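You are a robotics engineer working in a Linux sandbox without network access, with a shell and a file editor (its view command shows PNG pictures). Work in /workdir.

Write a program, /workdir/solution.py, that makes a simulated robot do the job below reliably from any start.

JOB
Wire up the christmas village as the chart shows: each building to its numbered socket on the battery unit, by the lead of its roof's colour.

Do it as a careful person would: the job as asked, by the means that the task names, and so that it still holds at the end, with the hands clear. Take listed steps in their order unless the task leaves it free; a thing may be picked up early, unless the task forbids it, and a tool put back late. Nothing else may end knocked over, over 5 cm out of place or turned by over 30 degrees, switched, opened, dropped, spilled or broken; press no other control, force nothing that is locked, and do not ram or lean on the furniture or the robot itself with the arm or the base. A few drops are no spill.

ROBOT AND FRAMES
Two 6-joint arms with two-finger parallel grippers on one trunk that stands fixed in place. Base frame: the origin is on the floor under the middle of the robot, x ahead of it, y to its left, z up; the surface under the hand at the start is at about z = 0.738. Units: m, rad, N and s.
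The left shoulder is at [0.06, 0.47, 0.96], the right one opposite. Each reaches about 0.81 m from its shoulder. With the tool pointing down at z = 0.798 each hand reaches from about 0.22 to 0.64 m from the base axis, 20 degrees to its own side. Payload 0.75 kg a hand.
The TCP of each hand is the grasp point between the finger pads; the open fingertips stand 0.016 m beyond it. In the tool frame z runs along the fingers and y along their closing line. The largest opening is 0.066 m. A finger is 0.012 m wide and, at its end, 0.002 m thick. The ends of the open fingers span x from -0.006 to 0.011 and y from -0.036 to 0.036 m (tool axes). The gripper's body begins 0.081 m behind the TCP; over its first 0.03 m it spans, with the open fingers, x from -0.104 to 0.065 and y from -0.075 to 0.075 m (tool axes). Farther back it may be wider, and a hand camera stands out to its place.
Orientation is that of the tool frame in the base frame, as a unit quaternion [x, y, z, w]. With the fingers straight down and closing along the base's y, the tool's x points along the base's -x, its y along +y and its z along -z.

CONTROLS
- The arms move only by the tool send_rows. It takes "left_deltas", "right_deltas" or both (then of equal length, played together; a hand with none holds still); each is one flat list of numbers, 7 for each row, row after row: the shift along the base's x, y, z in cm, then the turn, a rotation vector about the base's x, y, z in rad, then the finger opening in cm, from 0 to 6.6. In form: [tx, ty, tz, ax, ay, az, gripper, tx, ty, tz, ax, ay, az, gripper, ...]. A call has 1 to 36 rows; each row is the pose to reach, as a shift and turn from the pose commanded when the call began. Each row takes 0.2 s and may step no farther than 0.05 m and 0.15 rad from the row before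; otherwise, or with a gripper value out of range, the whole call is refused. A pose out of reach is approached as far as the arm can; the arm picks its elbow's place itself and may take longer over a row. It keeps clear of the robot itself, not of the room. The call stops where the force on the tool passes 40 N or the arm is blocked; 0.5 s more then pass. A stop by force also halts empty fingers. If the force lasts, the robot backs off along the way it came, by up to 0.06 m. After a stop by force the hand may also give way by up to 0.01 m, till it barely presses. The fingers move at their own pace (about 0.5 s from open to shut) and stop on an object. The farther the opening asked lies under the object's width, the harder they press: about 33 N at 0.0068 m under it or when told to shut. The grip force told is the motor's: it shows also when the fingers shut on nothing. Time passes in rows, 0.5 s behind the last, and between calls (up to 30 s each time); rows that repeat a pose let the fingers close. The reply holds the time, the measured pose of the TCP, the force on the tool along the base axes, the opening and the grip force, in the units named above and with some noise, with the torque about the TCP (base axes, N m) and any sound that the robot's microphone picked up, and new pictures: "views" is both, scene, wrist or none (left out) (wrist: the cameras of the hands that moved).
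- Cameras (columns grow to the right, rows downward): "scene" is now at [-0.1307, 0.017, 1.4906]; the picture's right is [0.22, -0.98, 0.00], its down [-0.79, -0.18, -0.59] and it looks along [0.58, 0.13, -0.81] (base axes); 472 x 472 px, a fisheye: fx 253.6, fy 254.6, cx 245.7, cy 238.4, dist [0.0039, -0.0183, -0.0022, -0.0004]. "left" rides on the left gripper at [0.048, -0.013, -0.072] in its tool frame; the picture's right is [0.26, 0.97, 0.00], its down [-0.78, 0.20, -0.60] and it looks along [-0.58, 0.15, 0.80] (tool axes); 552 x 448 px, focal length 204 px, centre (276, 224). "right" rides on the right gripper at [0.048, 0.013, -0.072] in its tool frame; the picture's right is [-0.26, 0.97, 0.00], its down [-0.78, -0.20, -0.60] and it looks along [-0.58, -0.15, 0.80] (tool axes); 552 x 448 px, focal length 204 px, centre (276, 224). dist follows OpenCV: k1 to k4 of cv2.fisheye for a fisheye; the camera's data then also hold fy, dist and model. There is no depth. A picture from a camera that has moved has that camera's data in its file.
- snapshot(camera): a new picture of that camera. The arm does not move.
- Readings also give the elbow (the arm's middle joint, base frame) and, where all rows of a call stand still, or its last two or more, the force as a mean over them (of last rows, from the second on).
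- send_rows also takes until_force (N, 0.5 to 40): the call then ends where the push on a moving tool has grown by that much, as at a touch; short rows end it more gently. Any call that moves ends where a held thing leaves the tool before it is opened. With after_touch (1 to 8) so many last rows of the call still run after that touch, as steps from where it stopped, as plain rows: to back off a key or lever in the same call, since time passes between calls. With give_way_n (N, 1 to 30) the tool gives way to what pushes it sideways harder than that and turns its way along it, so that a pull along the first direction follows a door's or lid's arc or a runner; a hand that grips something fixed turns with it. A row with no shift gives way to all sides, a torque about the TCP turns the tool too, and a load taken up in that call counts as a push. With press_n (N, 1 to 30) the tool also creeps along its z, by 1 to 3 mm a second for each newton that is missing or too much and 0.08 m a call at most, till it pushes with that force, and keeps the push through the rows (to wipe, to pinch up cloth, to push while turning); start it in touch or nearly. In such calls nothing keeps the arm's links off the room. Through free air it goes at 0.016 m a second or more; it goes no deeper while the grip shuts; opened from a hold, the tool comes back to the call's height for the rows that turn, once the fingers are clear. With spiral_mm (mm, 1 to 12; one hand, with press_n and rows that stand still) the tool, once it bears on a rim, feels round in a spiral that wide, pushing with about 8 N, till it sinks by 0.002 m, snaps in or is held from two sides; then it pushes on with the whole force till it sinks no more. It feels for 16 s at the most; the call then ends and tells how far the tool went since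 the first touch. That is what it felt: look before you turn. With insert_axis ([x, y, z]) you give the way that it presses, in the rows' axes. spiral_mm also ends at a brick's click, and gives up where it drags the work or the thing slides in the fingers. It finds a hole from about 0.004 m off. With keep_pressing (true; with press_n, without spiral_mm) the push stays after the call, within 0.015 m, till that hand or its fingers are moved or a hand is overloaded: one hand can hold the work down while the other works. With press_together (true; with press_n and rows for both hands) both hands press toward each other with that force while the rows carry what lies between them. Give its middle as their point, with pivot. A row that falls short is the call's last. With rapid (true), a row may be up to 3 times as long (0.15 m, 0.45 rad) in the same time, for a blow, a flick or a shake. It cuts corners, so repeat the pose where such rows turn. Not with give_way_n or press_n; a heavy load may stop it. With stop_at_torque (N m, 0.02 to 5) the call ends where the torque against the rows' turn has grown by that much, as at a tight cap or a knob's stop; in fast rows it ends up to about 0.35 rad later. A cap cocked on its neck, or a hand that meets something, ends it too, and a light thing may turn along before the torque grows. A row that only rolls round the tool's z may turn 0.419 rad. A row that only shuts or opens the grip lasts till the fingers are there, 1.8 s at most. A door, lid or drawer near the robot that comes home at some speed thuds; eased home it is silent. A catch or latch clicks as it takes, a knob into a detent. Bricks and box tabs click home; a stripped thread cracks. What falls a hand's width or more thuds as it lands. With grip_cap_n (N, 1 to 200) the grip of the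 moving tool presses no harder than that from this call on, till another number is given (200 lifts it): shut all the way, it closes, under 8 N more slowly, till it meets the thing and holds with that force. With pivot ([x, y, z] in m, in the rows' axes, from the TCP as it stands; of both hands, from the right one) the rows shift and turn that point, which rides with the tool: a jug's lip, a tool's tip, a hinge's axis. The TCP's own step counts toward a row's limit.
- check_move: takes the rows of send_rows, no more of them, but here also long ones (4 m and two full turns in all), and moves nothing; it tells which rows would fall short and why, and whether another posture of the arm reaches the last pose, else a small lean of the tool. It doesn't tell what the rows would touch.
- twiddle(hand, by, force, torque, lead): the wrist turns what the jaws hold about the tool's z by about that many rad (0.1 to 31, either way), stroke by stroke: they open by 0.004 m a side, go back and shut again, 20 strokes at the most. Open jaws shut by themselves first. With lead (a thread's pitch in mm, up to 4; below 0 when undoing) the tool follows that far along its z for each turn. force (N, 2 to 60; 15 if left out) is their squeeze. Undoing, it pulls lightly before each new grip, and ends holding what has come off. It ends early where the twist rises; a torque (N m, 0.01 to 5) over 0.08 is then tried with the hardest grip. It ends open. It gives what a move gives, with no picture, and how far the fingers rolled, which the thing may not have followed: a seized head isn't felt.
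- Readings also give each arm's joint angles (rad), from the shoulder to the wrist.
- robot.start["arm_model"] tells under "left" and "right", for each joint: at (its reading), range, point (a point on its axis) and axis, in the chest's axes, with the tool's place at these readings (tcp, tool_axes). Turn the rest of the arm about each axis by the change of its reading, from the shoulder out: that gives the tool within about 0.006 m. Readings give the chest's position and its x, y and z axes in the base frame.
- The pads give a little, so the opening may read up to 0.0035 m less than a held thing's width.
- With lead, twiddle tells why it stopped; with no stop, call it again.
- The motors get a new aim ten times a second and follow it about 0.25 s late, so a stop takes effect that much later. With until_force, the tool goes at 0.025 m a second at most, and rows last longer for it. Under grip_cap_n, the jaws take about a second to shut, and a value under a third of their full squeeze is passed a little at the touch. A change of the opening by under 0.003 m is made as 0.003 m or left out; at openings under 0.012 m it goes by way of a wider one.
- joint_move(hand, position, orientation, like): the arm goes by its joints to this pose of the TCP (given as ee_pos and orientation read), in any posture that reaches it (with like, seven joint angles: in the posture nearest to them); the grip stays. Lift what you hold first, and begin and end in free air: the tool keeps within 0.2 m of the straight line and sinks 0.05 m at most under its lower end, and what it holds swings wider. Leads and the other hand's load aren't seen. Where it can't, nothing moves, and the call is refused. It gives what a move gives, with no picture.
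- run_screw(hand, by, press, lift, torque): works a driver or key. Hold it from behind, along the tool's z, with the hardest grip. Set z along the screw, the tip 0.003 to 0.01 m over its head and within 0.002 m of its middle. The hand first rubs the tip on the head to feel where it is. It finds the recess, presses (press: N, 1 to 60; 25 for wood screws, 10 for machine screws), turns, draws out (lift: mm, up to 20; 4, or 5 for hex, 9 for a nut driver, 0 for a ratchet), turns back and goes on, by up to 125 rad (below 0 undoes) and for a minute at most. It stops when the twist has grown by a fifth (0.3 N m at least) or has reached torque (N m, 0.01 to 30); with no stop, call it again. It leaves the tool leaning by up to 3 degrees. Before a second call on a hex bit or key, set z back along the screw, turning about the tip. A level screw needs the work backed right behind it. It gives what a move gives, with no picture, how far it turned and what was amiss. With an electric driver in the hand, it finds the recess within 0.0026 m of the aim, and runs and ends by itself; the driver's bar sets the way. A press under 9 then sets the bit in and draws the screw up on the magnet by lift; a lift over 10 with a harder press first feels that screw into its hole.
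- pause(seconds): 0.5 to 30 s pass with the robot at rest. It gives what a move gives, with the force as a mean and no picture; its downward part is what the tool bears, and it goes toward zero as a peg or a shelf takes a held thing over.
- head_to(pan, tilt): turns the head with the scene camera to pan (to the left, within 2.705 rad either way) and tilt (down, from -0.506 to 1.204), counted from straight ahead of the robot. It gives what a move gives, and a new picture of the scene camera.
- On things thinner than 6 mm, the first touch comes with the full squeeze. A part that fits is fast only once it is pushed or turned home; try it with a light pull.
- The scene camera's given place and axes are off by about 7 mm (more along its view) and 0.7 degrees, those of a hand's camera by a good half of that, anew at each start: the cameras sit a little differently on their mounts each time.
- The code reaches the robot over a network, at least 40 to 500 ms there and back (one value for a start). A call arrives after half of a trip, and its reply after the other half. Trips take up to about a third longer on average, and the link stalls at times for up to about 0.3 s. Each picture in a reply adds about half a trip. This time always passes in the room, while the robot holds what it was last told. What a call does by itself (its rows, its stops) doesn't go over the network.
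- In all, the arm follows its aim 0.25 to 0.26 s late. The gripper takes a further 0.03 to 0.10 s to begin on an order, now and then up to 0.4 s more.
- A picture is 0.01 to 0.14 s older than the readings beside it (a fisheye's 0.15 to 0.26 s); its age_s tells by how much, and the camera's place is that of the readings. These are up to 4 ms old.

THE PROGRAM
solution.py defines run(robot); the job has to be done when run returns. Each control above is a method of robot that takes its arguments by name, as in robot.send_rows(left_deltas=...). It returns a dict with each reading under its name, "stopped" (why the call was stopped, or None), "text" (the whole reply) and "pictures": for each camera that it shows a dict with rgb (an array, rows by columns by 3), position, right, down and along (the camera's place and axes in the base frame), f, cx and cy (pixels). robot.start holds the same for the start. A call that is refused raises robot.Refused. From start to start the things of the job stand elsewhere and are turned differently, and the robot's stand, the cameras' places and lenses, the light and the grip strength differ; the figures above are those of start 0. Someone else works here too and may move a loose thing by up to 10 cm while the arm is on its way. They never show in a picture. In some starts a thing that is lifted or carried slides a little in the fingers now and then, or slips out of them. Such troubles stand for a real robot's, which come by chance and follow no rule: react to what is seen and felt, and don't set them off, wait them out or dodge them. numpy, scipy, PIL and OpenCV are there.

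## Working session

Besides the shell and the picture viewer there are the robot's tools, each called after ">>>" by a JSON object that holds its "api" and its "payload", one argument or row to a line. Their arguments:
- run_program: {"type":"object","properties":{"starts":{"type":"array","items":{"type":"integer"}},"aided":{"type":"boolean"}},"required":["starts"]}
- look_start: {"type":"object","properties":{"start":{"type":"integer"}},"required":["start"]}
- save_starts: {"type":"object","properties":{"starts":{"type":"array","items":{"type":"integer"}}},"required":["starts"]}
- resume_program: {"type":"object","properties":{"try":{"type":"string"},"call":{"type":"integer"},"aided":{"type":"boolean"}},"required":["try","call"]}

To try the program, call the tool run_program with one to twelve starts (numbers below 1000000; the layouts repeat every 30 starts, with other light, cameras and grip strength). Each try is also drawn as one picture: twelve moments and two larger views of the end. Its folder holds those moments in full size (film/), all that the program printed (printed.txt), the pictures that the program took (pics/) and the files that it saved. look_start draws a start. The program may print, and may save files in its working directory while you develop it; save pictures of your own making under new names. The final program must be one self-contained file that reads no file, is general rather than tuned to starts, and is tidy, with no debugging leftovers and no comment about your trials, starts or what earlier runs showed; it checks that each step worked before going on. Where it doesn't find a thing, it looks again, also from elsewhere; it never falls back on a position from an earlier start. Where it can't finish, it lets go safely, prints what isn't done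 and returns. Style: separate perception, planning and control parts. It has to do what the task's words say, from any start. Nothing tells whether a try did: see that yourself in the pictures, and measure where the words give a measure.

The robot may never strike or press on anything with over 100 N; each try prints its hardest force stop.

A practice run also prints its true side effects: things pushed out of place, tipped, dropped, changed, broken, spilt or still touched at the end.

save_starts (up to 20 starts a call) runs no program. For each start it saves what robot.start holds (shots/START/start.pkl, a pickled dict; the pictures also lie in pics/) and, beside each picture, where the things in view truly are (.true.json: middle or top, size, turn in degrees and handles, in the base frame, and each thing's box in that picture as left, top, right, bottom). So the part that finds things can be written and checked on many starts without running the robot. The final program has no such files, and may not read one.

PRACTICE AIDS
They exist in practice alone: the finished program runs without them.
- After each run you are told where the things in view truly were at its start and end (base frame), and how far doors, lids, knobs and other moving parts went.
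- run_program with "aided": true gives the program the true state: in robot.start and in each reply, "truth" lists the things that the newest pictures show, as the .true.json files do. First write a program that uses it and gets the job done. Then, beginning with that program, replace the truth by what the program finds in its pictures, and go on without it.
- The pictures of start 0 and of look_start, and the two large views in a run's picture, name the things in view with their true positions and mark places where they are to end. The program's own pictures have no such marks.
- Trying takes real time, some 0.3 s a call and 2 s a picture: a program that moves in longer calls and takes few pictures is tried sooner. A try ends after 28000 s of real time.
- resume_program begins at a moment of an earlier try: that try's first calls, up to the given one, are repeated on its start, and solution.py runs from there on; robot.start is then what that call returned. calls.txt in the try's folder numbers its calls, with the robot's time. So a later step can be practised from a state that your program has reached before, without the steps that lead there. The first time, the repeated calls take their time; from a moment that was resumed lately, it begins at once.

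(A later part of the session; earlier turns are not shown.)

```bash
cd /workdir && cat src/40_planning.py src/42_grasps.py src/50_control.py
```

```text
# ----------------------------------------------------------------------------
# Planning: postures, routes and places to look from
# ----------------------------------------------------------------------------

JOINT_MARGIN = 0.1
MOST_STRETCH = 0.596
LEAST_BEND = 0.25                           # rows can't follow a wrist that is nearly straight
FOREARM_RADIUS = 0.045
GAZE = unit([0.0, -0.62, 1.0])              # in the camera's frame, into the part free of fingers


class Planner:
    """Chooses one arm's motions among the known obstacles. Postures are true joint angles."""

    def __init__(self, arm, village):
        self.arm, self.village, self.kinematics = arm, village, arm.kinematics
        shoulder = Pose(self.kinematics.shoulder)
        self.body = [Block(shoulder, (-1, 0.123), (-2, 2), shoulder.p[2] - 0.128),      # the plate under the arms
                     Block(shoulder, (-0.1, 0.1), (-0.11, 0.11), shoulder.p[2] + 0.04)]

    def allowed(self, q, margin=JOINT_MARGIN):
        return q is not None and self.kinematics.margin(q - self.arm.calibration.offsets) > margin

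    def postures(self, pose, any_bend=False):
        return [q for q in self.kinematics.postures(pose) if self.allowed(q) and (any_bend or q[4] > LEAST_BEND)
                and self.kinematics.stretch(pose) < MOST_STRETCH]

    def clearance(self, q, opening, blocks):
        """The least distance of the hand and the forearm from the obstacles."""
        tool, _, places = self.kinematics.chain(q)
        hand, forearm = tool.to_world(hand_points(opening)), np.linspace(places[2], places[3], 10)
        points = np.vstack([hand, forearm])
        radii = np.r_[np.zeros(len(hand)), np.full(len(forearm), FOREARM_RADIUS)]
        lowest = (points[:, 2] - radii).min()
        read = self.kinematics.forward(q - self.arm.calibration.offsets).to_world(hand_points(opening))
        return min([(block.distance(points) - radii).min() for block in blocks if block.top > lowest - 0.05]
                   + [2 * block.distance(read).min() for block in self.body] + [0.05])

    def legs(self, start, goal, stray, depth=4):
        """Postures between which even joint motion keeps the TCP near the straight line."""
        forward = self.kinematics.forward
        middle = (forward(start).p + forward(goal).p) / 2
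        off = forward((start + goal) / 2).p - middle
        if depth == 0 or (np.linalg.norm(off) < stray and off[2] > -0.03):
            return [goal]
        halfway = self.kinematics.placed(middle, (start + goal)[3:] / 2)
        return self.legs(start, halfway, stray, depth - 1) + self.legs(halfway, goal, stray, depth - 1)

    def route(self, goal, held):
        """A clear way from the present posture; with a plug in the hand it keeps near the straight line."""
        start, blocks, opening = self.arm.posture, self.village.blocks(), self.arm.opening
        stray, room = (0.03, 0.04) if held else (0.1, 0.03)
        ends = [(self.kinematics.forward(q).p, q[3:]) for q in (start, goal)]
        wanted = min(room, *(self.clearance(q, opening, blocks) - 0.003 for q in (start, goal)))
        heights = max(place[2] for place, _ in ends) + np.array([-1, 0, 0.04, 0.08, 0.13, 0.2])
        best = (-np.inf, None)
        for height, share in product(heights, (1, 0.3)):
            stops = [start, *(self.kinematics.placed(np.r_[place[:2], height], wrist)
                              for place, wrist in ends if height > place[2] + 0.01), goal]
            path = [q for a, b in zip(stops, stops[1:]) for q in self.legs(a, b, stray * share)]
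            swept = np.vstack([np.linspace(a, b, 2 + int(effort(a, b) / 0.12)) for a, b in zip([start] + path, path)])
            clearance = min(self.clearance(q, opening, blocks) for q in swept[1:])
            if not all(self.allowed(q, 0.02) for q in path):
                continue
            if clearance >= wanted:
                return path
            best = max(best, (clearance, path), key=lambda option: option[0])
        return best[1] if best[0] > min(0, wanted) else None

    def rest_posture(self):
        """Fingers down, close before the shoulder: clear of the table, the other arm and the head's view."""
        place = self.kinematics.shoulder + [0.24, 0.03 * SIDE[self.arm.hand], 0.09]
        return self.kinematics.postures(Pose(place, frame_from(-UP, -heading(0))))[0]

    def viewpoints(self, points, directions, distances, any_bend=False):
        """Postures from which the open hand's camera sees all the points."""
        target, blocks, mount = np.mean(points, 0), self.village.blocks(), self.arm.mount
        free, aimed = self.arm.free_pixels(WIDE_OPEN), frame_from(GAZE, np.array([1.0, 0, 0])).T
        found = []
        for direction, distance, spin in product(directions, distances, np.radians(np.arange(0, 360, 30))):
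            axes = frame_from(direction, heading(0.1)) @ turn(UP * spin) @ aimed
            camera = Pose(target - direction * distance, axes)
            tool = camera * mount.inverse()
            pixels = self.arm.lens.pixels(camera.to_local(points)).astype(int)
            if tool.R[2, 2] > -0.15 or (pixels < 8).any() or (pixels >= self.arm.lens.size - 8).any():
                continue
            if free[pixels[:, 1], pixels[:, 0]].all() and self.in_front(tool):
                found += [q for q in self.postures(tool, any_bend) if self.clearance(q, WIDE_OPEN, blocks) > 0.02]
        return found

    def in_front(self, tool):
        """Whether the hand and wrist keep well away from the robot's own trunk and shoulder."""
        ends = np.array([tool.p, tool.p - tool.R[:, 2] * WRIST_TO_TCP]) - self.kinematics.shoulder
        return ends[:, 0].min() > 0.08 and np.linalg.norm(ends[:, :2], axis=1).min() > 0.2


def looking_down(azimuths, dips):
    """Directions of view for all pairs of these angles, given in degrees."""
    return [heading(a) * np.cos(d) - UP * np.sin(d) for a, d in product(np.radians(azimuths), np.radians(dips))]


def effort(a, b):
    """About how long it takes from one posture to another."""
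    return float(np.linalg.norm((a - b) * [2, 2, 2, 1, 1, 1]))


def varied(postures, start, count):
    """Some postures that differ as much as can be, in an order that makes a short tour."""
    weighted = np.array(postures) * [3, 3, 3, 1, 1.5, 0.7]
    chosen = [int(np.argmin([effort(q, start) for q in postures]))]
    while len(chosen) < min(count, len(postures)):
        chosen.append(int(np.linalg.norm(weighted[:, None] - weighted[chosen], axis=-1).min(1).argmax()))
    tour = [start] + [postures[i] for i in chosen]
    for _, (i, j) in product(range(4), combinations(range(1, len(tour) + 1), 2)):
        other = tour[:i] + tour[i:j][::-1] + tour[j:]
        if sum(map(effort, other, other[1:])) < sum(map(effort, tour, tour[1:])):
            tour = other
    return tour[1:]
# ----------------------------------------------------------------------------
# Planning: how to take a plug and how to put it in
# ----------------------------------------------------------------------------
# The fingers take a lying plug from behind, at a slant. Tipped by a right angle, the hand then
# holds it pin down, with the camera looking at pin and socket.

FINGERTIP = np.array([FINGER[0, 1], 0, FINGER[0, 0]])       # the edge that touches the table
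DIPS = np.radians([48, 53, 57])
SKEWS = np.radians([0, 13, -13, 26, -26])
RELEASE_OPENING = 0.024
TETHER = 0.36                               # how far from its seated end a lead's other plug may be laid


@dataclass
class Grasp:
    """The fingers' slant below the level, and their turn against the plug, which shutting undoes."""
    dip: float
    skew: float = 0.0
    sense: int = 1                          # -1 if they come from the pin's side

    @property
    def opening(self):
        return 0.026 + 0.01 * abs(self.skew)

    def held(self, colour):
        axis = np.array([np.sin(self.dip), 0, np.cos(self.dip)])
        return Plug(colour, FINGERTIP + PLUG_RADIUS * np.cross([0, 1, 0], axis) + 0.0005 * axis, self.sense * axis)

    def pose(self, plug, back=0.0, up=0.0):
        along = self.sense * heading(yaw_of(plug.axis) + self.skew)
        axes = frame_from(along * np.cos(self.dip) - UP * np.sin(self.dip), UP)
        return Pose(plug.middle - axes @ self.held(plug.colour).middle - back * along + up * UP, axes)

    def way(self, plug):
        return [self.pose(plug, 0.03, 0.055), self.pose(plug, 0, 0.018), self.pose(plug)]


PLUGGING_GRASPS = [Grasp(dip, skew) for dip, skew in product(DIPS, SKEWS)]
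MOVING_GRASPS = [Grasp(*kind) for kind in product(np.radians([48, 66, 84]), SKEWS, (1, -1))]


@dataclass
class Insertion:
    """The direction in which the fingers lean while they put a plug in."""
    azimuth: float

    def pose(self, held, hole, back=0.0, up=0.0):
        """With the pin's tip so far before and over the hole."""
        along = heading(self.azimuth)
        axes = frame_from(-UP, along) @ frame_from(held.axis, UP).T
        return Pose(hole - back * along + up * UP - axes @ held.tip, axes)

    def way(self, held, hole):
        return [self.pose(held, hole, 0.04, 0.06), self.pose(held, hole, 0, 0.045),
                self.pose(held, hole, 0, BODY_HALF - PLUG_HALF)]


@dataclass
class Option:
    """A grasp or an insertion, the posture in which it begins, and how poor a choice it is."""
    move: object
    posture: np.ndarray
    cost: float


class PlugPlanner(Planner):
    def rated(self, move, way, opening, blocks, cost):
        """The options for going along these poses in free space."""
        stretch = max(self.kinematics.stretch(pose) for pose in way)
        if stretch > MOST_STRETCH or not all(map(self.in_front, way)):
            return []
        options = []
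        for first in self.postures(way[0]):
            path = [self.kinematics.nearest(pose, first) for pose in way]
            bend = min(q[4] for q in path)
            if bend < LEAST_BEND or not all(map(self.allowed, path)):
                continue
            clearance = min(self.clearance(q, opening, blocks) for q in path)
            if clearance > 0.001:
                shortfalls = np.array([0.01 - clearance, 0.45 - bend, stretch - 0.565, stretch - 0.585])
                options.append(Option(move, first, cost + np.maximum(shortfalls, 0) @ [500, 8, 40, 150]))
        return options

    def obstacles(self, place, give):
        """The obstacles, with the top at this place lowered, as the fingertips are meant to come near it."""
        under = max((flat for flat in self.village.flats() if flat.covers(place)), key=lambda flat: flat.top)
        return [replace(block, top=block.top - give) if block.top == under.top and block.covers(place) else block
                for block in self.village.blocks()]

    def grasps(self, plug, grasps):
        blocks = self.obstacles(plug.middle, 0.01) + [
            other.block() for other in self.village.loose
            if other.score and np.linalg.norm(other.middle - plug.middle) > 0.01]
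        return [option for grasp in grasps for option in self.rated(
            grasp, grasp.way(plug), grasp.opening, blocks, 5 * abs(grasp.skew))]

    def insertions(self, held, socket):
        blocks = self.obstacles(socket.p, 0.004)
        insertions = [Insertion(socket.yaw + aside) for aside in np.radians(np.arange(-90, 91, 6))]
        return [option for insertion in insertions for option in self.rated(
            insertion, insertion.way(held, socket.p), RELEASE_OPENING, blocks, (insertion.azimuth - socket.yaw)**2)]

    def grasps_for(self, plug, socket):
        """The grasps after which this arm can put the plug into the socket, at the cost of both."""
        grasps = self.grasps(plug, PLUGGING_GRASPS)
        after = {dip: self.insertions(Grasp(dip).held(plug.colour), socket) for dip in {g.move.dip for g in grasps}}
        return [replace(grasp, cost=grasp.cost + 8 * (grasp.move.dip - DIPS[0])
                        + min(cost_from(grasp.posture, option) for option in after[grasp.move.dip]))
                for grasp in grasps if after[grasp.move.dip]]

    def reaches(self, colour, socket):
        return any(self.insertions(Grasp(dip).held(colour), socket) for dip in DIPS)

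    def laying(self, colour, grasp, taker):
        """A free place on the table for the held plug, where the other planner's arm (or this) can take it."""
        village, here = self.village, self.arm.pose.p
        anchors = [village.socket(end).p for end in village.seated if end.colour == colour]
        others = village.blocks()[1:] + [plug.block() for plug in village.loose if plug.score]
        places = [np.array([village.unit.p[0] + x, village.unit.p[1] + y, village.table + PLUG_RADIUS])
                  for x, y in product(np.arange(-0.12, 0.07, 0.02), np.arange(-0.3, 0.31, 0.03))]
        places = [place for place in places if all(block.distance(place) > 0.04 for block in others)
                  and all(np.linalg.norm(place - anchor) < TETHER for anchor in anchors)]
        found = []
        for place in sorted(places, key=lambda place: np.linalg.norm(place - here)):
            for yaw in np.radians(np.arange(0, 360, 20)):
                plug = Plug(colour, place, heading(yaw), 1.0)
                taking = [option.cost for option in taker.grasps(plug, PLUGGING_GRASPS[:1])]
                found += [(cost_from(self.arm.posture, option) + min(taking) + 10 * np.linalg.norm(place - here), plug, option)
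                          for option in (self.grasps(plug, [grasp]) if taking else [])]
            if len(found) > 40:
                break
        return min(found, key=lambda entry: entry[0])[1:] if found else None


def cost_from(posture, option):
    return option.cost + 0.6 * effort(posture, option.posture)


def cheapest(options, posture):
    return min(options, key=lambda option: cost_from(posture, option), default=None)


def working_order(village):
    """Buildings first, from the outside in, while the unit is still bare; then the sockets, so that
    a cord trails over as few empty ones as can be."""
    def aside(end):
        return village.socket(end).p[1] - village.unit.p[1]

    buildings = sorted((End(colour, False) for colour in village.buildings),
                       key=lambda end: (aside(end) < 0, -abs(aside(end))))
    sides = {End(end.colour, True): np.sign(aside(end)) for end in buildings}
    return buildings + sorted(sides, key=lambda end: round(-sides[end] * aside(end), 3))
# ----------------------------------------------------------------------------
# Control: one arm
# ----------------------------------------------------------------------------

class Setback(Exception):
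    """A step did not work out; the job may try it another way."""


# By how much a joint's aim has to lead it: against the weight (per metre of lever), and against friction.
SAG = np.array([0, 0.041, 0.032, 0.075, 0.065, 0])
FRICTION = np.array([0.0045, -0.001, 0.007, 0.002, 0.001, 0.005])
LOAD_FRICTION = np.array([0, 0.028, 0, 0.02, 0.01, 0])
COMPLIANCE = np.array([0.009, 0.0042, 0.0044, 0.013, 0.02, 0.09])       # and against a torque, per N m
ROW_SHIFT, ROW_TURN, ROWS_PER_CALL = 0.048, 0.145, 36


class Arm:
    """Moves one arm through true postures, and keeps track of what its motors aim at."""

    def __init__(self, robot, hand):
        self.robot, self.hand = robot, hand
        self.kinematics = Kinematics(hand, robot.start["arm_model"][hand], robot.start["chest position"])
        self.calibration = Calibration(self.kinematics)
        self.snaps = 0
        self.note(robot.start)
        picture = robot.start["pictures"][hand]
        self.lens, self.nominal_mount = Lens(picture), self.read.inverse() * camera_pose(picture)
        self.opening = WIDE_OPEN
        self.aim, self.push = self.read, 0.0

    def note(self, reply):
        self.reply = reply
        self.snaps += "snap" in str(reply.get("heard"))
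        self.angles = np.array(self.reading("joint angles"))[JOINTS]
        self.read = Pose(self.reading("ee_pos"), Rotation.from_quat(self.reading("orientation")).as_matrix())

    def reading(self, name):
        return self.reply[f"{self.hand}_{name}"]

    @property
    def posture(self):
        return self.angles + self.calibration.offsets

    @property
    def pose(self):
        return self.calibration.true(self.angles, self.read)

    @property
    def mount(self):
        return self.nominal_mount * self.calibration.mount

    def free_pixels(self, opening):
        return self.lens.free_of_fingers(self.mount, opening)

    def look(self):
        picture = self.robot.snapshot(camera=self.hand)["pictures"][self.hand]
        return View(picture, self.calibration, self.angles, self.free_pixels(self.reading("grip_width")))

    def lag(self, angles):
        """The lead that holds each joint, and how much more it takes to move it."""
        tool = self.kinematics.forward(angles)
        levers = self.kinematics.jacobian(angles, tool.p - 0.1 * tool.R[:, 2])[2]
        return SAG * levers, FRICTION + LOAD_FRICTION * abs(levers)

    def strain(self, angles):
        """The lead of each joint that makes the fingertips bear straight down with one newton."""
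        tip = self.kinematics.forward(angles).to_world(FINGERTIP)
        return -COMPLIANCE * self.kinematics.jacobian(angles, tip)[2]

    def send(self, aims):
        """Play aims for the motors, split into rows and calls of allowed length."""
        rows = []
        for a, b in zip([self.aim] + aims, aims):
            steps = 1 + int(max(np.linalg.norm(b.p - a.p) / ROW_SHIFT,
                                np.linalg.norm(rotvec_of(b.R @ a.R.T)) / ROW_TURN))
            rows += [a.toward(b, (i + 1) / steps) for i in range(steps)]
        for first in range(0, len(rows), ROWS_PER_CALL):
            part = rows[first:first + ROWS_PER_CALL]
            deltas = [[*100 * (row.p - self.aim.p), *rotvec_of(row.R @ self.aim.R.T), 100 * self.opening] for row in part]
            self.note(self.robot.send_rows(**{f"{self.hand}_deltas": np.round(deltas, 6).ravel().tolist()}))
            self.aim = part[-1]
            self.check_arrival()

    def check_arrival(self):
        trouble = self.reply["stopped"] or next((key for key in self.reply if "out of reach" in key), None)
        if trouble:
            NOTE("TROUBLE", trouble, self.reading("contact_force"))
            self.aim, self.push = self.kinematics.forward(self.angles + self.lag(self.angles)[0]), 0.0
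            raise Setback(f"the {self.hand} arm did not arrive: {trouble}")

    def leading(self, angles, direction):
        sag, friction = self.lag(angles)
        return angles + sag + 0.8 * friction * np.sign(direction)

    def swing(self, angles):
        """Let the robot find its own way by the joints: only so can the wrist bend to its other side."""
        aim = self.kinematics.forward(angles)
        try:
            self.note(self.robot.joint_move(hand=self.hand, position=aim.p.tolist(),
                                            orientation=Rotation.from_matrix(aim.R).as_quat().tolist(),
                                            like=np.insert(angles, 2, 0).tolist()))
        except self.robot.Refused as refusal:
            raise Setback(f"the {self.hand} arm can't go there: {refusal}") from None
        self.aim = aim
        self.check_arrival()

    def travel(self, path):
        """Go with even joint motion from one posture to the next."""
        stops = [self.angles] + [posture - self.calibration.offsets for posture in path]
        aims, self.push = [], 0.0
        for a, b in zip(stops, stops[1:]):
            if min(abs(a[4]), b[4] * np.sign(a[4])) < LEAST_BEND / 2:
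                self.send(aims)
                self.swing(self.leading(b, b - a))
                aims = []
            else:
                aims += [self.kinematics.forward(self.leading(angles, b - a))
                         for angles in np.linspace(a, b, 2 + int(effort(a, b) / 0.16))[1:]]
        self.send(aims)
        self.note(self.robot.pause(seconds=0.5))

    def glide(self, goal, pace=0.012, push=0.0):
        """Go straight to a pose near by, at so many metres a row, and bear down with so many newtons."""
        start, nearest = self.pose, self.kinematics.nearest
        count = 1 + int(max(np.linalg.norm(goal.p - start.p) / pace, np.linalg.norm(rotvec_of(goal.R @ start.R.T)) / 0.07))
        path = [nearest(start.toward(goal, k / count), self.posture) for k in range(count + 1)]
        if any(q is None for q in path):
            raise Setback(f"it is out of the {self.hand} arm's reach")
        aimed, (sag, friction) = nearest(self.aim, self.angles), self.lag(self.angles)
        lead = np.zeros(6) if aimed is None else aimed - self.angles - sag - self.push * self.strain(self.angles)
        lead, moving = np.clip(lead, -1.3 * friction, 1.3 * friction), np.ptp(path, axis=0) > 0.0006
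        aims = []
        for before, q in zip(path, path[1:]):
            angles = self.angles + q - path[0]
            (sag, friction), strain = self.lag(angles), push * self.strain(angles)
            direction = np.sign(np.where(moving, q - before, np.round(strain / 0.004)))
            lead = np.where(direction != 0, direction * np.maximum(friction, direction * lead), lead)
            aims.append(self.kinematics.forward(angles + sag + lead + strain))
        self.push = push
        self.send(aims + aims[-1:] * 2)
        NOTE("  glide", push, np.round((goal.p - start.p) * 1e3, 1), np.round((self.pose.p - goal.p) * 1e3, 1), self.reading("mean force"), self.reply.get("heard") or "")

    def stir(self, radius, side, flips, phase):
        """Draw a shrinking circle with the aim, so that friction lets go."""
        base = self.kinematics.nearest(self.aim, self.angles)
        jacobian = self.kinematics.jacobian(self.angles, self.read.to_world(FINGERTIP))
        friction, before, aims = self.lag(self.angles)[1], base, []
        held = friction * np.sign(np.round(self.push * self.strain(self.angles) / 0.004))
        for step, share in enumerate([0.6, 1, 1, 1, 1, 1, 1, 0.8, 0.6, 0.3]):
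            way = share * heading(phase + step * np.pi / 3)
            angles = self.kinematics.nearest(self.aim.shifted(radius * way), base) + COMPLIANCE * (side * way @ jacobian)
            aims.append(self.kinematics.forward(angles + flips * (0.8 * friction * np.sign(angles - before) - held)))
            before = angles
        self.send(aims + [self.aim] * 3)

    def touch_down(self, goal, within):
        """Lower the hand to about a pose, in small steps, till it rests lightly on something."""
        self.glide(goal.shifted(within * UP), 0.005)
        for _ in range(3 + int(2 * within / 0.003)):
            height = self.pose.p[2]
            self.glide(Pose(np.r_[goal.p[:2], height - 0.003], goal.R), 0.002)
            if self.reading("mean force")[2] > 4.5 or height - self.pose.p[2] < 0.001:
                height = self.pose.p[2]
                give = -self.kinematics.jacobian(self.angles, self.read.p)[2] @ self.strain(self.angles)
                self.glide(self.pose, push=0.0055 / give)
                if height - self.pose.p[2] < 0.0023:
                    return
        raise Setback(f"the {self.hand} hand felt nothing under it")

    def grip(self, opening):
        self.opening = opening
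        self.send([self.aim] * 3)

    def heard_snap(self):
        return self.snaps > 0

    def holds_plug(self):
        return self.opening == 0 and abs(self.reading("grip_width") - 0.0108) < 0.002
```

```bash
cd /workdir && cat src/55_handling.py src/58_survey.py src/60_job.py
```

```text
# ----------------------------------------------------------------------------
# Control: one hand at work
# ----------------------------------------------------------------------------

OVERSHOOT = 0.006


class Hand:
    """Looks at things with one arm, takes plugs, lays them down and plugs them in."""

    def __init__(self, arm, village):
        self.arm, self.village = arm, village
        self.planner = PlugPlanner(arm, village)
        self.grasp = self.held = None
        self.parked = False

    def go(self, posture):
        path = self.planner.route(posture, self.held)
        if path is None:
            raise Setback(f"there is no clear way for the {self.arm.hand} arm")
        self.parked = False
        self.arm.travel(path)
        NOTE(" go", self.arm.hand, len(path), np.round(np.degrees(posture)))

    def park(self):
        if not self.parked:
            self.go(self.planner.rest_posture())
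            self.parked = True

    def look_at(self, points, directions, distances):
        """A view of all these points, or None."""
        postures = self.planner.viewpoints(points, directions, distances)
        if not postures:
            return None
        self.go(min(postures, key=lambda q: effort(q, self.arm.posture)))
        if self.arm.opening != WIDE_OPEN:
            self.arm.grip(WIDE_OPEN)
        return self.arm.look()

    def pick(self, plug, option):
        arm, grasp = self.arm, option.move
        NOTE("PICK", arm.hand, plug, np.degrees([grasp.dip, grasp.skew]), option.cost)
        arm.grip(grasp.opening)
        self.go(option.posture)
        for near in (False, True):
            view = arm.look()
            found = refind_plug(view, plug)
            KEEP("pick", view, plug=plug, found=found)
            if found is None or angle_between(found.axis, plug.axis) > 0.4:
                raise Setback(f"the {plug.colour} plug is not where it was seen")
            NOTE("  refound", np.round((found.middle - plug.middle) * 1e3, 1), round(np.degrees(angle_between(found.axis, plug.axis)), 1), round(found.score, 2))
            plug = found
            if not near:
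                arm.glide(grasp.pose(plug, 0, 0.018))
        arm.touch_down(grasp.pose(plug), 0.005)
        arm.grip(0)
        NOTE("  shut", arm.reading("grip_width"), arm.reading("finger_force"), np.round((arm.pose.p - grasp.pose(plug).p) * 1e3, 1))
        if not arm.holds_plug():
            KEEP("miss", arm.look(), plug=plug)
            raise Setback(f"the fingers did not get the {plug.colour} plug alone")
        self.grasp = Grasp(np.arctan2(-arm.pose.R[2, 2], arm.pose.R[2, 0]), 0, grasp.sense)
        self.held = self.grasp.held(plug.colour)
        arm.glide(grasp.way(plug)[0])
        self.check_grip([arm.look()])

    def check_grip(self, views):
        if not self.arm.holds_plug():
            KEEP("lost", views[-1])
            raise Setback(f"the {self.held.colour} plug slipped")
        self.held = held_plug(views, self.arm.mount, self.held)
        NOTE("  held", np.round(self.held.middle * 1e3, 1), round(np.degrees(np.arctan2(self.held.axis[0], self.held.axis[2])), 1), round(self.held.score, 2))
        KEEP("held", views[-1], held=self.held, pose=self.arm.pose)

    def lay(self, taker):
        """Put the held plug down where that hand can take it."""
        arm = self.arm
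        laying = self.planner.laying(self.held.colour, self.grasp, taker.planner)
        if laying is None:
            raise Setback("there is no room to lay the plug down")
        plug, option = laying
        NOTE("LAY", arm.hand, plug)
        self.go(option.posture)
        arm.glide(option.move.pose(plug, 0, 0.018))
        arm.touch_down(option.move.pose(plug), 0.005)
        self.village.loose.append(plug)
        self.let_go()

    def let_go(self):
        arm = self.arm
        arm.glide(arm.pose)
        arm.grip(RELEASE_OPENING)
        self.held = None
        arm.glide(arm.pose.shifted(0.025 * UP - 0.05 * arm.pose.R[:, 2]))

    def plug_in(self, end):
        arm, socket = self.arm, self.village.socket(end)
        option = cheapest(self.planner.insertions(self.held, socket), arm.posture)
        if option is None:
            raise Setback(f"the {arm.hand} hand can't bring the plug to its socket")
        insertion, arm.snaps = option.move, 0
        NOTE("INSERT", end, socket.p, round(np.degrees(insertion.azimuth)), option.cost)
        self.go(option.posture)
        hole = self.land(insertion, self.close_in(insertion, socket.p))
        for ahead in (-0.0005, -0.0025, 0.002, -0.0005):
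            if self.enter(insertion, hole + ahead * heading(insertion.azimuth)):
                break
            arm.glide(arm.pose.shifted(0.008 * UP), 0.004)
            self.check_grip([arm.look()])
        else:
            raise Setback("the pin did not find the socket")
        self.push_home(hole, insertion)
        self.let_go()
        self.village.seated.add(end)
        KEEP("seated", arm.look(), hole=hole, end=end)

    def close_in(self, insertion, hole):
        """Bring the pin near the hole, looking at both on the way; gives the hole's place."""
        arm, views, rays, level = self.arm, [], [], hole[2]
        for back, up in ((0, 0.045), (-OVERSHOOT, 0.012), (None, None)):
            views.append(arm.look())
            self.check_grip(views[-1:])
            seen = sight_hole(views[-1], hole, 0.007 if rays else 0.014)
            KEEP("hole", views[-1], hole=hole, seen=seen)
            if seen is not None:
                rays.append((views[-1].camera.p, seen))
                NOTE("  hole", np.round((seen - hole) * 1e3, 1), np.round(crossing(rays, level) * 1e3, 1))
                hole = crossing(rays, level)
            elif not rays and len(views) > 1:
                raise Setback("the socket is not to be seen")
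            if up:
                arm.glide(insertion.pose(self.held, hole, back, up))
        return hole

    def tip_from(self, hole):
        return self.arm.pose.to_world(self.held.tip) - hole

    def land(self, insertion, hole):
        """Set the pin down just behind the hole. Gives the hole as it is seen from there, on the pin's level."""
        arm = self.arm
        arm.touch_down(insertion.pose(self.held, hole, -OVERSHOOT), 0.004)
        view = arm.look()
        self.check_grip([view])
        level = hole[2] + self.tip_from(hole)[2]
        eye = view.camera.p
        expected = eye + (hole - eye) * (level - eye[2]) / (hole[2] - eye[2])
        seen = sight_hole(view, expected, 0.006)
        NOTE("  LANDED", np.round(self.tip_from(hole) @ turn(UP * insertion.azimuth) * 1e3, 1), None if seen is None else np.round(self.tip_from(seen) @ turn(UP * insertion.azimuth) * 1e3, 1))
        KEEP("landed", view, hole=hole, seen=seen, held=self.held, pose=arm.pose, azimuth=insertion.azimuth)
        return np.r_[hole[:2], level]

    def enter(self, insertion, hole):
        """Set the pin on the hole and work it in; tells whether it has gone in."""
        arm, trace = self.arm, []
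        off = lambda: np.round(self.tip_from(hole) @ turn(UP * insertion.azimuth) * 1e3, 1).tolist() + [arm.reading("mean force")[2]]
        for up in (0.006, 0.004, 0.0028, 0.002, 0.002):
            arm.glide(insertion.pose(self.held, hole, 0, up), 0.002)
            if up < 0.003 and np.hypot(*self.tip_from(hole)[:2]) < 0.0007:
                break
        trace.append(off())
        arm.glide(insertion.pose(self.held, hole, 0, -0.0015), 0.0015)
        trace.append(off())
        variant = int(_RNG.integers(4))
        push, radius, side, flips = [(6, 0.002, 0, 0), (4, 0, 1.5, 1), (5, 0, 3, 0), (3, 0.0025, 0, 1)][variant]
        pull = np.zeros(3)
        for k in range(4):
            aside = self.tip_from(hole) * [1, 1, 0]
            pull = np.clip(pull - 0.6 * aside * (k > 0), -0.004, 0.004)
            arm.glide(arm.pose.shifted(pull - aside), 0.002, push)
            trace.append(off())
            if self.tip_from(hole)[2] > -0.0033:
                arm.stir(radius, side, flips, k)
                trace.append(off())
            if self.tip_from(hole)[2] < -0.0033:
                break
        NOTE("TRIAL", _json(variant=variant, ok=bool(self.tip_from(hole)[2] < -0.0033), tilt=_tilt(self), trace=trace))
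        return self.tip_from(hole)[2] < -0.0033

    def push_home(self, hole, insertion):
        arm = self.arm
        for push in range(8, 30, 3):
            arm.glide(arm.pose, push=push)
            NOTE("  press", push, np.round(self.tip_from(hole) @ turn(UP * insertion.azimuth) * 1e3, 1), arm.reading("mean force"), _tilt(self))
            if arm.heard_snap() or self.tip_from(hole)[2] < -0.012:
                break
        snapped = arm.heard_snap()
        arm.glide(arm.pose, push=1)
        NOTE("  HOME", snapped, push, np.round(self.tip_from(hole) @ turn(UP * insertion.azimuth) * 1e3, 1), _tilt(self))
        KEEP("home", arm.look(), hole=hole, held=self.held, pose=arm.pose)
# ----------------------------------------------------------------------------
# Control: looking round
# ----------------------------------------------------------------------------

def spread_about(middle, half_x, half_y, half_z=0.0):
    return middle + np.array(list(product((-1, 0, 1), repeat=3))) * [half_x, half_y, half_z]


class Survey:
    """Takes the cameras to the things and keeps the picture of the village up to date."""

    def __init__(self, robot, hands, village):
        self.robot, self.hands, self.village = robot, hands, village
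        self.sightings, self.buildings_seen = [], []

    def use(self, hand):
        """Only one arm is over the table at a time."""
        for other in self.hands.values():
            if other is not hand:
                other.park()
        return hand

    def look_at(self, points, directions, distances, hand=None):
        """A view of the points by this hand, else by the nearer one if it can; None if there is none."""
        nearer_first = sorted(self.hands.values(), key=lambda hand: -SIDE[hand.arm.hand] * points[:, 1].mean()
                              - (0 if hand.parked else 0.1))
        for hand in [hand] if hand else nearer_first:
            try:
                view = self.use(hand).look_at(points, directions, distances)
            except Setback as setback:
                NOTE("look failed", setback)
                continue
            if view:
                return view
        return None

    def first_look(self):
        village = self.village
        self.find_unit()
        for name in ("right", "left"):
            hand = self.use(self.hands[name])
            self.calibrate(hand)
            for aside in (0.36, 0.2, 0.02):
                self.look_for_buildings(village.unit.p + [0.15, SIDE[name] * aside, 0], hand)
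        for ahead, aside in product((0.2, 0.1, 0.28), (0.44, 0.28, 0.1, -0.1, -0.28, -0.44)):
            if len({seen.colour for seen in self.buildings_seen}) < len(COLOURS):
                self.look_for_buildings(village.unit.p + [ahead, aside, 0])
        marks = self.fit()
        for colour in {seen.colour for seen in self.buildings_seen}:
            yaw = np.median([seen.frame.yaw for seen in self.buildings_seen if seen.colour == colour])
            village.buildings[colour] = Pose.level(marks[colour], yaw)
        if not village.buildings:
            raise Setback("no building was found")
        self.read_chart()
        NOTE("survey", village.table, village.unit.p, {c: f.p for c, f in village.buildings.items()}, village.chart)

    def find_unit(self):
        self.use(None)
        for pan, tilt in ((0.0, 0.9), (0.4, 0.8), (-0.4, 0.8)):
            self.robot.head_to(pan=pan, tilt=tilt)
            view = View(self.robot.snapshot(camera="scene")["pictures"]["scene"])
            KEEP("scene", view)
            self.village.unit = find_unit_roughly(view, self.village.table)
            if self.village.unit:
                return
        raise Setback("the battery unit was not found")

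    def calibrate(self, hand):
        """Look at the unit's markings from many sides, to learn the errors of an arm and its camera."""
        corners = self.village.unit.to_world(list(product((-0.05, 0.02), np.linspace(-0.125, 0.125, 6), [0])))
        sightings = []
        for distances in ((0.17, 0.22, 0.28), (0.25, 0.32)):
            postures = hand.planner.viewpoints(corners, looking_down(range(0, 360, 30), (42, 58, 75)), distances, True)
            for posture in varied(postures, hand.arm.posture, 11):
                try:
                    hand.go(posture)
                except Setback as setback:
                    NOTE("cal failed", setback)
                    continue
                view = hand.arm.look()
                KEEP("cal", view)
                sightings += filter(None, [sight_unit(view, self.village.unit)])
            if len(sightings) >= 7:
                break
        if len(sightings) < 4:
            raise Setback(f"the {hand.arm.hand} camera can't make out the battery unit")
        self.sightings += sightings
        self.fit()

    def fit(self):
        self.village.table, marks, misfits = adjust(self.sightings, self.village.table)
        NOTE("fit", len(misfits), np.percentile(misfits, [50, 90, 100]))
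        self.village.unit = unit_from_marks(marks)
        return marks

    def look_for_buildings(self, place, hand=None):
        place = np.r_[place[:2], self.village.table + BASE_HEIGHT]
        view = self.look_at(spread_about(place + [0.01, 0, 0.03], 0.07, 0.15, 0.03),
                            looking_down((-30, -15, 0, 15, 30), (50, 60)), (0.28, 0.33), hand)
        if view is None:
            return
        KEEP("houses", view)
        found = [seen for seen in find_buildings(view, place, 0.15, 0.3)
                 if np.linalg.norm(seen.frame.p - view.camera.p) < 0.45]
        if found:
            self.buildings_seen += found
            self.sightings.append(Sighting(view, [seen.colour for seen in found], BASE_HEIGHT,
                                           np.array([seen.frame.p for seen in found])))
            view.calibration.white = np.median([seen.white for seen in self.buildings_seen
                                                if seen.view.calibration is view.calibration], 0)

    def read_chart(self):
        village = self.village
        middle = np.mean([frame.p for frame in village.buildings.values()], 0) + [0.24, 0, 0.13]
        for aside, up in product((0, 0.15, -0.15), (0, 0.06)):
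            view = self.look_at(spread_about(middle + [0, aside, up], 0.02, 0.2, 0.12),
                                looking_down((-20, 0, 20), (30, 38)), (0.42, 0.48))
            KEEP("chart", view)
            village.chart = view and read_chart(view, middle + [0, aside, 0])
            if village.chart:
                return
        raise Setback("the chart could not be read")

    def look_for_plugs(self, place):
        """Look down on a place; plugs that should show there and don't are marked as gone."""
        village = self.village
        view = self.look_at(spread_about(np.r_[place[:2], village.table], 0.05, 0.05),
                            looking_down(range(0, 360, 60), (75,)) + [-UP], (0.21, 0.26))
        if view is None:
            return []
        found = find_plugs(view, village)
        KEEP("leads", view, found=found)
        NOTE(" plugs at", place[:2], [(plug.colour, round(plug.score, 2)) for plug in found])
        for plug in village.loose:
            if in_plain_sight(view, plug.middle):
                plug.score = 0.0
        village.loose = found + [plug for plug in village.loose if not any(
            other.colour == plug.colour and (not plug.score or np.linalg.norm(other.middle - plug.middle) < 0.025)
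            for other in found)]
        return found

    def find_lead(self, colour):
        """The loose plugs of a colour: looked for where they last were, then all over the table."""
        village = self.village
        known = sorted((plug for plug in village.loose if plug.colour == colour), key=lambda plug: -plug.score)
        side = np.sign(village.buildings[colour].p[1] - village.unit.p[1])
        likely = known[0].middle if known else village.unit.p + [-0.06, 0.18 * side, 0]
        grid = [village.unit.p + [x, y, 0] for x, y in product((-0.13, 0.03, 0.13), np.arange(-0.45, 0.46, 0.15))]
        for place in [plug.middle for plug in known[:2]] + sorted(grid, key=lambda place: np.linalg.norm(place - likely)):
            plugs = [plug for plug in self.look_for_plugs(place) if plug.colour == colour]
            if plugs:
                return plugs
        raise Setback(f"no loose {colour} plug was found")
# ----------------------------------------------------------------------------
# The job
# ----------------------------------------------------------------------------

class Job:
    def __init__(self, robot):
        self.village = Village()
        self.arms = {name: Arm(robot, name) for name in SIDE}
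        self.hands = {name: Hand(arm, self.village) for name, arm in self.arms.items()}
        self.survey = Survey(robot, self.hands, self.village)

    def run(self):
        self.survey.first_look()
        for _ in range(2):
            for end in working_order(self.village):
                for _ in range(2):
                    if end not in self.village.seated:
                        self.attempt(end)
        self.survey.use(None)
        KEEP("scene", View(self.survey.robot.snapshot(camera="scene")["pictures"]["scene"]))
        print("seated", len(self.village.seated))

    def attempt(self, end):
        try:
            self.connect(end)
        except Setback as setback:

            NOTE("SETBACK", end, setback)
            for hand in self.hands.values():
                self.recover(hand)
        KEEP("scene", View(self.survey.robot.snapshot(camera="scene")["pictures"]["scene"]))

    def recover(self, hand):
        try:
            if hand.held and hand.arm.holds_plug():
                hand.arm.glide(hand.arm.pose.shifted(0.04 * UP), 0.006)
                hand.lay(hand)
            elif not hand.parked:
                hand.let_go()
        except Setback as setback:
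            NOTE("RECOVERY FAILED", setback)

    def connect(self, end):
        socket = self.village.socket(end)
        for _ in range(3):
            plugs = self.survey.find_lead(end.colour)
            hand = self.take(plugs, lambda planner, plug: planner.grasps_for(plug, socket))
            if hand:
                return hand.plug_in(end)
            takers = [hand for hand in self.hands.values() if hand.planner.reaches(end.colour, socket)]
            hand = takers and self.take(plugs, lambda planner, plug: planner.grasps(plug, MOVING_GRASPS))
            if not hand:
                break
            hand.lay(hand if hand in takers else takers[0])
        raise Setback("the plug or its socket is out of reach")

    def take(self, plugs, grasps):
        """Pick up the handiest of these plugs; gives the hand that has it, or None if none can."""
        choices = [(option.cost - 3 * plug.score, hand, plug, option) for hand in self.hands.values()
                   for plug in plugs for option in grasps(hand.planner, plug)]
        if not choices:
            return None
        _, hand, plug, option = min(choices, key=lambda choice: choice[0])
        plug.score = 0.0
        self.survey.use(hand).pick(plug, option)
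        return hand


def run(robot):
    Job(robot).run()
```

```bash
cd /workdir && cat dev/S.py dev/sum.py dev/kv.py dev/plan.py dev/moved.py dev/tr.py; ls runs | tail -20; du -sh runs; df -h /workdir | tail -1
```

```text
"""load src/*.py as one namespace"""
import glob,pickle,json,time,sys,os
for _f in sorted(glob.glob('/workdir/src/*.py')): exec(compile(open(_f).read(),_f,'exec'))
np.set_printoptions(linewidth=200,suppress=True,precision=2)
def show(ims,cols,name='a'):
    ims=[np.clip(i if i.ndim==3 else np.dstack([i]*3),0,255).astype(np.uint8) for i in ims]
    H=max(i.shape[0] for i in ims)+2;W=max(i.shape[1] for i in ims)+2;M=np.zeros((-(-len(ims)//cols)*H,cols*W,3),np.uint8)
    for k,i in enumerate(ims): M[k//cols*H:k//cols*H+i.shape[0],k%cols*W:k%cols*W+i.shape[1]]=i
    cv2.imwrite(f'/workdir/dev/v/{name}.png',M[...,::-1])
def label(im,t,c=(0,255,255)):
    im=np.ascontiguousarray(np.clip(im,0,255).astype(np.uint8));cv2.putText(im,str(t),(3,13),0,.45,c,1,cv2.LINE_AA);return im
def revive(x):
    if isinstance(x,dict):
        d={k:revive(v) for k,v in x.items() if k!='__class__'}
        if '__class__' in x:
            o=object.__new__(globals()[x['__class__']]);o.__dict__.update(d);return o
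        return d
    if isinstance(x,(list,tuple)): return type(x)(revive(v) for v in x)
    return x
class Run:
    def __init__(s,name):
        if not os.path.isdir(name): name=sorted(glob.glob(f'/workdir/runs/{name}'))[-1]
        s.name=name;s.log,s.kept=pickle.load(open(name+'/log.pkl','rb'));s.kept=[revive(k) for k in s.kept];s0=s.log[0][2]
        s.kin={h:Kinematics(h,s0['arm_model'][h],s0['chest position']) for h in SIDE}
        s.mount={h:s.rpose(s0,h).inverse()*camera_pose(s0['pictures'][h]) for h in SIDE}
    def rpose(s,r,h): return Pose(r[h+'_ee_pos'],Rotation.from_quat(r[h+'_orientation']).as_matrix())
    def reply(s,i):
        while 'left_ee_pos' not in s.log[i][2]: i-=1
        return s.log[i][2]
    def cal(s,h,k=None):
        c=Calibration(s.kin[h]);c.values=(k or s.kept[-1])['cal'][h].copy();return c
    def view(s,k,cal=None):
        h=k['hand'];i=k['call']
        while h not in (s.log[i][2].get('pictures') or {}): i-=1
        p=s.log[i][2]['pictures'][h]
        if h=='scene': return View(p)
        r=s.reply(i);c=cal[h] if cal else s.cal(h,k)
        return View(p,c,np.array(r[h+'_joint angles'])[JOINTS],Lens(p).free_of_fingers(s.mount[h]*c.mount,r[h+'_grip_width']))
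    def of(s,*kinds): return [k for k in s.kept if k['kind'] in kinds]
    def truth(s,i0=0,i1=None):
        T={}
        for n,k,r in s.log[i0:i1]:
            for t in r.get('truth') or []:
                if 'plug' in t['name']:
                    L=T.setdefault(t['name'],[]);L[:]=[u for u in L if np.linalg.norm(np.subtract(u['centre'],t['centre']))>.008][-1:]+[t]
                else: T[t['name']]=t
        return T
def db(*kinds):
    L=pickle.load(open('/workdir/dev/lay.pkl','rb'))
    for e in pickle.load(open('/workdir/dev/db.pkl','rb')):
        if e['kind'] in kinds: yield dict(e,view=View(e['pic'],free=e['free']),lay=L[e['s']])
if os.path.exists('/workdir/dev/v/a.png'): os.remove('/workdir/dev/v/a.png')

def plot(series,size=(300,260),title='',xr=None,yr=None,line=True):
    W,H=size;im=np.full((H,W,3),255,np.uint8);cols=[(200,0,0),(0,140,0),(0,0,220),(200,120,0),(150,0,150),(0,150,150),(90,90,90)]
    X=np.concatenate([np.asarray(s[0],float) for s in series]);Y=np.concatenate([np.asarray(s[1],float) for s in series])
    xr=xr or (X.min(),X.max()+1e-9);yr=yr or (Y.min(),Y.max()+1e-9)
    px=lambda x,y:(int(30+(x-xr[0])/(xr[1]-xr[0])*(W-40)),int(H-20-(y-yr[0])/(yr[1]-yr[0])*(H-40)))
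    cv2.line(im,px(xr[0],0),px(xr[1],0),(200,200,200));cv2.line(im,px(0,yr[0]),px(0,yr[1]),(200,200,200))
    for k,(x,y) in enumerate(series):
        P=[px(a,b) for a,b in zip(x,y)]
        for p in P: cv2.circle(im,p,2,cols[k%7],-1)
        if line: cv2.polylines(im,[np.array(P)],False,cols[k%7],1,cv2.LINE_AA)
    for t,p in ((title,(60,12)),(f'{yr[1]:.3g}',(0,24)),(f'{yr[0]:.3g}',(0,H-24)),(f'{xr[0]:.3g}',(25,H-5)),(f'{xr[1]:.3g}',(W-40,H-5))): cv2.putText(im,t,p,0,.4,(0,0,0),1,cv2.LINE_AA)
    return im
"""sum.py NNN [-t]: setbacks and insertion figures of a run"""
import glob,json,sys,re
import numpy as np
T=[]
for f in sorted(glob.glob(f'/workdir/runs/{sys.argv[1]}_*/notes.txt')):
    print('==',f.split('/')[3]);homes=[]
    for l in open(f):
        if re.search('SETBACK|TROUBLE|FAILED|CRASH|failed|LAY|MOVED|UNDONE',l): print('  ',re.sub(r' lead at the| the ',' ',l.strip())[:130 if 'LAY' not in l else 24])
        if 'TRIAL' in l: T.append(json.loads(l.split('TRIAL')[1]))
        if 'HOME' in l: w=l.split('HOME')[1].split();homes.append(w[1] if w[0]=='True' else f'NO@{l.split()[0][1:]}')
        if ' real ' in l: print('  ',l.strip(),'home:',' '.join(homes))
for v in sorted({t['variant'] for t in T}):
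    S=[t for t in T if t['variant']==v]
    print('variant',v,len(S),'ok',sum(t['ok'] for t in S),'steps',[len(t['trace'])-2 for t in S][:30],'tilt',[max(t['tilt'],default=-1) for t in S][:30])
"""kv.py RUN call [call...] : kept views (upright for insertion views)"""
from S import *
R=Run(sys.argv[1]);ims=[]
for c in map(int,sys.argv[2:]):
    while not R.log[c][2].get('pictures'): c-=1
    n,p=list(R.log[c][2]['pictures'].items())[0];im=p['rgb']
    if n=='scene': im=cv2.resize(im[120:330,105:365],(552,448),interpolation=cv2.INTER_CUBIC)
    elif p['down'][2]>.5: im=im[::-1,::-1]
    ims.append(label(im,c))
show(ims,2 if len(ims) in (2,4) else 3)
from S import *
L=pickle.load(open('/workdir/dev/lay.pkl','rb'))
class Rb: start=pickle.load(open('/workdir/shots/0/start.pkl','rb'))
CH=['blue','green','red','purple','yellow','orange']
def setup(s):
    d=L[s];v=Village(d['table'],Pose.level(*d['unit']),{c:Pose.level(*h) for c,h in d['holes'].items()},CH)
    v.loose=[Plug(c,p,heading(y),1.) for c,l in d['plugs'].items() for p,y in l]
    return v,{h:PlugPlanner(Arm(Rb,h),v) for h in SIDE}
def icost(v,P,e):
    if e.colour not in v.buildings: return -1
    return min([o.cost for p in P.values() for o in p.insertions(Grasp(DIPS[0]).held(e.colour),v.socket(e))],default=99)
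"""moved.py NNN: when the unit or a building moved (aided runs)"""
from S import *
for d in sorted(glob.glob(f'/workdir/runs/{sys.argv[1]}_*')):
    log=pickle.load(open(d+'/log.pkl','rb'))[0];first={};last={};out=[]
    for i,(n,k,r) in enumerate(log):
        for t in r.get('truth') or []:
            if 'plug' in t['name'] or 'lead' in t['name'] or 'centre' not in t: continue
            c=np.r_[np.array(t['centre'][:2])*1e3,t.get('yaw') or 0];first.setdefault(t['name'],c);last.setdefault(t['name'],(c,i))
            if np.abs(c-last[t['name']][0]).max()>5: out.append(f"{t['name'][-7:]}@{last[t['name']][1]}-{i}{np.round(c-first[t['name']]).astype(int).tolist()}");last[t['name']]=(c,i)
            else: last[t['name']]=(last[t['name']][0],i)
    print(d[-7:],' '.join(out))
import glob,json,sys
V=[int(v) for v in sys.argv[2].split(',')] if len(sys.argv)>2 else None
least=int(sys.argv[3]) if len(sys.argv)>3 else 0
for f in sorted(glob.glob(f'/workdir/runs/{sys.argv[1]}_*/notes.txt')):
    for l in open(f):
        if 'LANDED' in l: land=l.split('LANDED')[1].split(']')[0].split()[-1];n=0
        if 'TRIAL' in l:
            t=json.loads(l.split('TRIAL')[1]);n+=1
            shown=(V is None or t['variant'] in V) and (len(t['trace'])>=least or not t['ok']) and n==1
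            if shown: print(f[23:25],l.split()[0][1:],'v%d'%t['variant'],'L'+land,'ok' if t['ok'] else 'NO',t['tilt'],' '.join('('+','.join(f'{v:g}' for v in p[:3])+f'|{p[3]:.0f})' for p in t['trace'][1:]),end='' if t['ok'] else '\n')
        if 'HOME' in l and shown: print(' H',' '.join(l.split('HOME')[1].split()[1:]))
017_start2
017_start3
018_start0
019_start0
019_start1
020_start0
020_start1
020_start3
020_start5
020_start6
020_start8
021_start0
021_start5
021_start6
021_start8
022_start30
022_start31
022_start33
022_start35
023_start33
4.5G	runs
/dev/vda        252G  6.6G   75G   9% /
```

```bash
cd /workdir && ls runs/022_start35 | head -20; ls runs/022_start35/film; sed -n 1,5p runs/022_start35/calls.txt; grep -n "INSERT" runs/022_start35/notes.txt | head -20; tail -3 runs/022_start35/notes.txt
```

```text
calls.txt
film
film.png
log.pkl
notes.txt
pics
printed.txt
solution.py
00_0s.png
01_40s.png
02_95s.png
03_212s.png
04_329s.png
05_496s.png
06_659s.png
07_801s.png
08_951s.png
09_1260s.png
10_1449s.png
11_1551s.png
1 4.5 s send_rows
2 5.7 s pause
3 10.0 s send_rows
4 11.2 s pause
5 12.5 s head_to
50:[117 None] INSERT red lead at the building [0.5598 0.3765 0.7646] 24 0.6493170259288777
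145:[216 None] INSERT blue lead at the building [0.5627 0.2253 0.7646] 16 0.28464404226573414
201:[270 None] INSERT yellow lead at the building [0.5751 0.1008 0.7646] 2 0.6532498301417982
256:[321 None] INSERT purple lead at the building [ 0.6315 -0.3585  0.7646] -20 0.17545963379714416
304:[368 None] INSERT orange lead at the building [ 0.5986 -0.2105  0.7646] -4 0.09869604401089357
351:[413 None] INSERT green lead at the building [ 0.6021 -0.0688  0.7646] 8 1.1282446715655128
413:[478 None] INSERT blue lead at the battery unit [0.4865 0.0866 0.7826] -10 0.15912798963151162
502:[579 None] INSERT blue lead at the battery unit [0.4865 0.0866 0.7826] -4 0.432504222965552
587:[666 None] INSERT orange lead at the battery unit [ 0.4314 -0.1057  0.7826] -22 0.35110992264252117
649:[731 None] INSERT red lead at the battery unit [0.4644 0.0097 0.7826] -10 1.0057176589199783
712:[797 None] INSERT purple lead at the battery unit [ 0.4534 -0.0288  0.7826] -16 0.5512527437079263
761:[846 None] INSERT yellow lead at the battery unit [ 0.4424 -0.0672  0.7826] -16 0.3443568484967031
814:[900 None] INSERT green lead at the battery unit [0.4755 0.0481 0.7826] 2 3.0137468276969965
[928 1541.9]   glide 0.0 [-36.5  -0.7  59.2] [ 0.8  0.9 -0.3] [2.12, 5.19, -0.98] 
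[932 1550.8]  go right 2 [ -7. -22. 114.   0.  88.  -7.]
[933 None] real 2795 cpu 41
```

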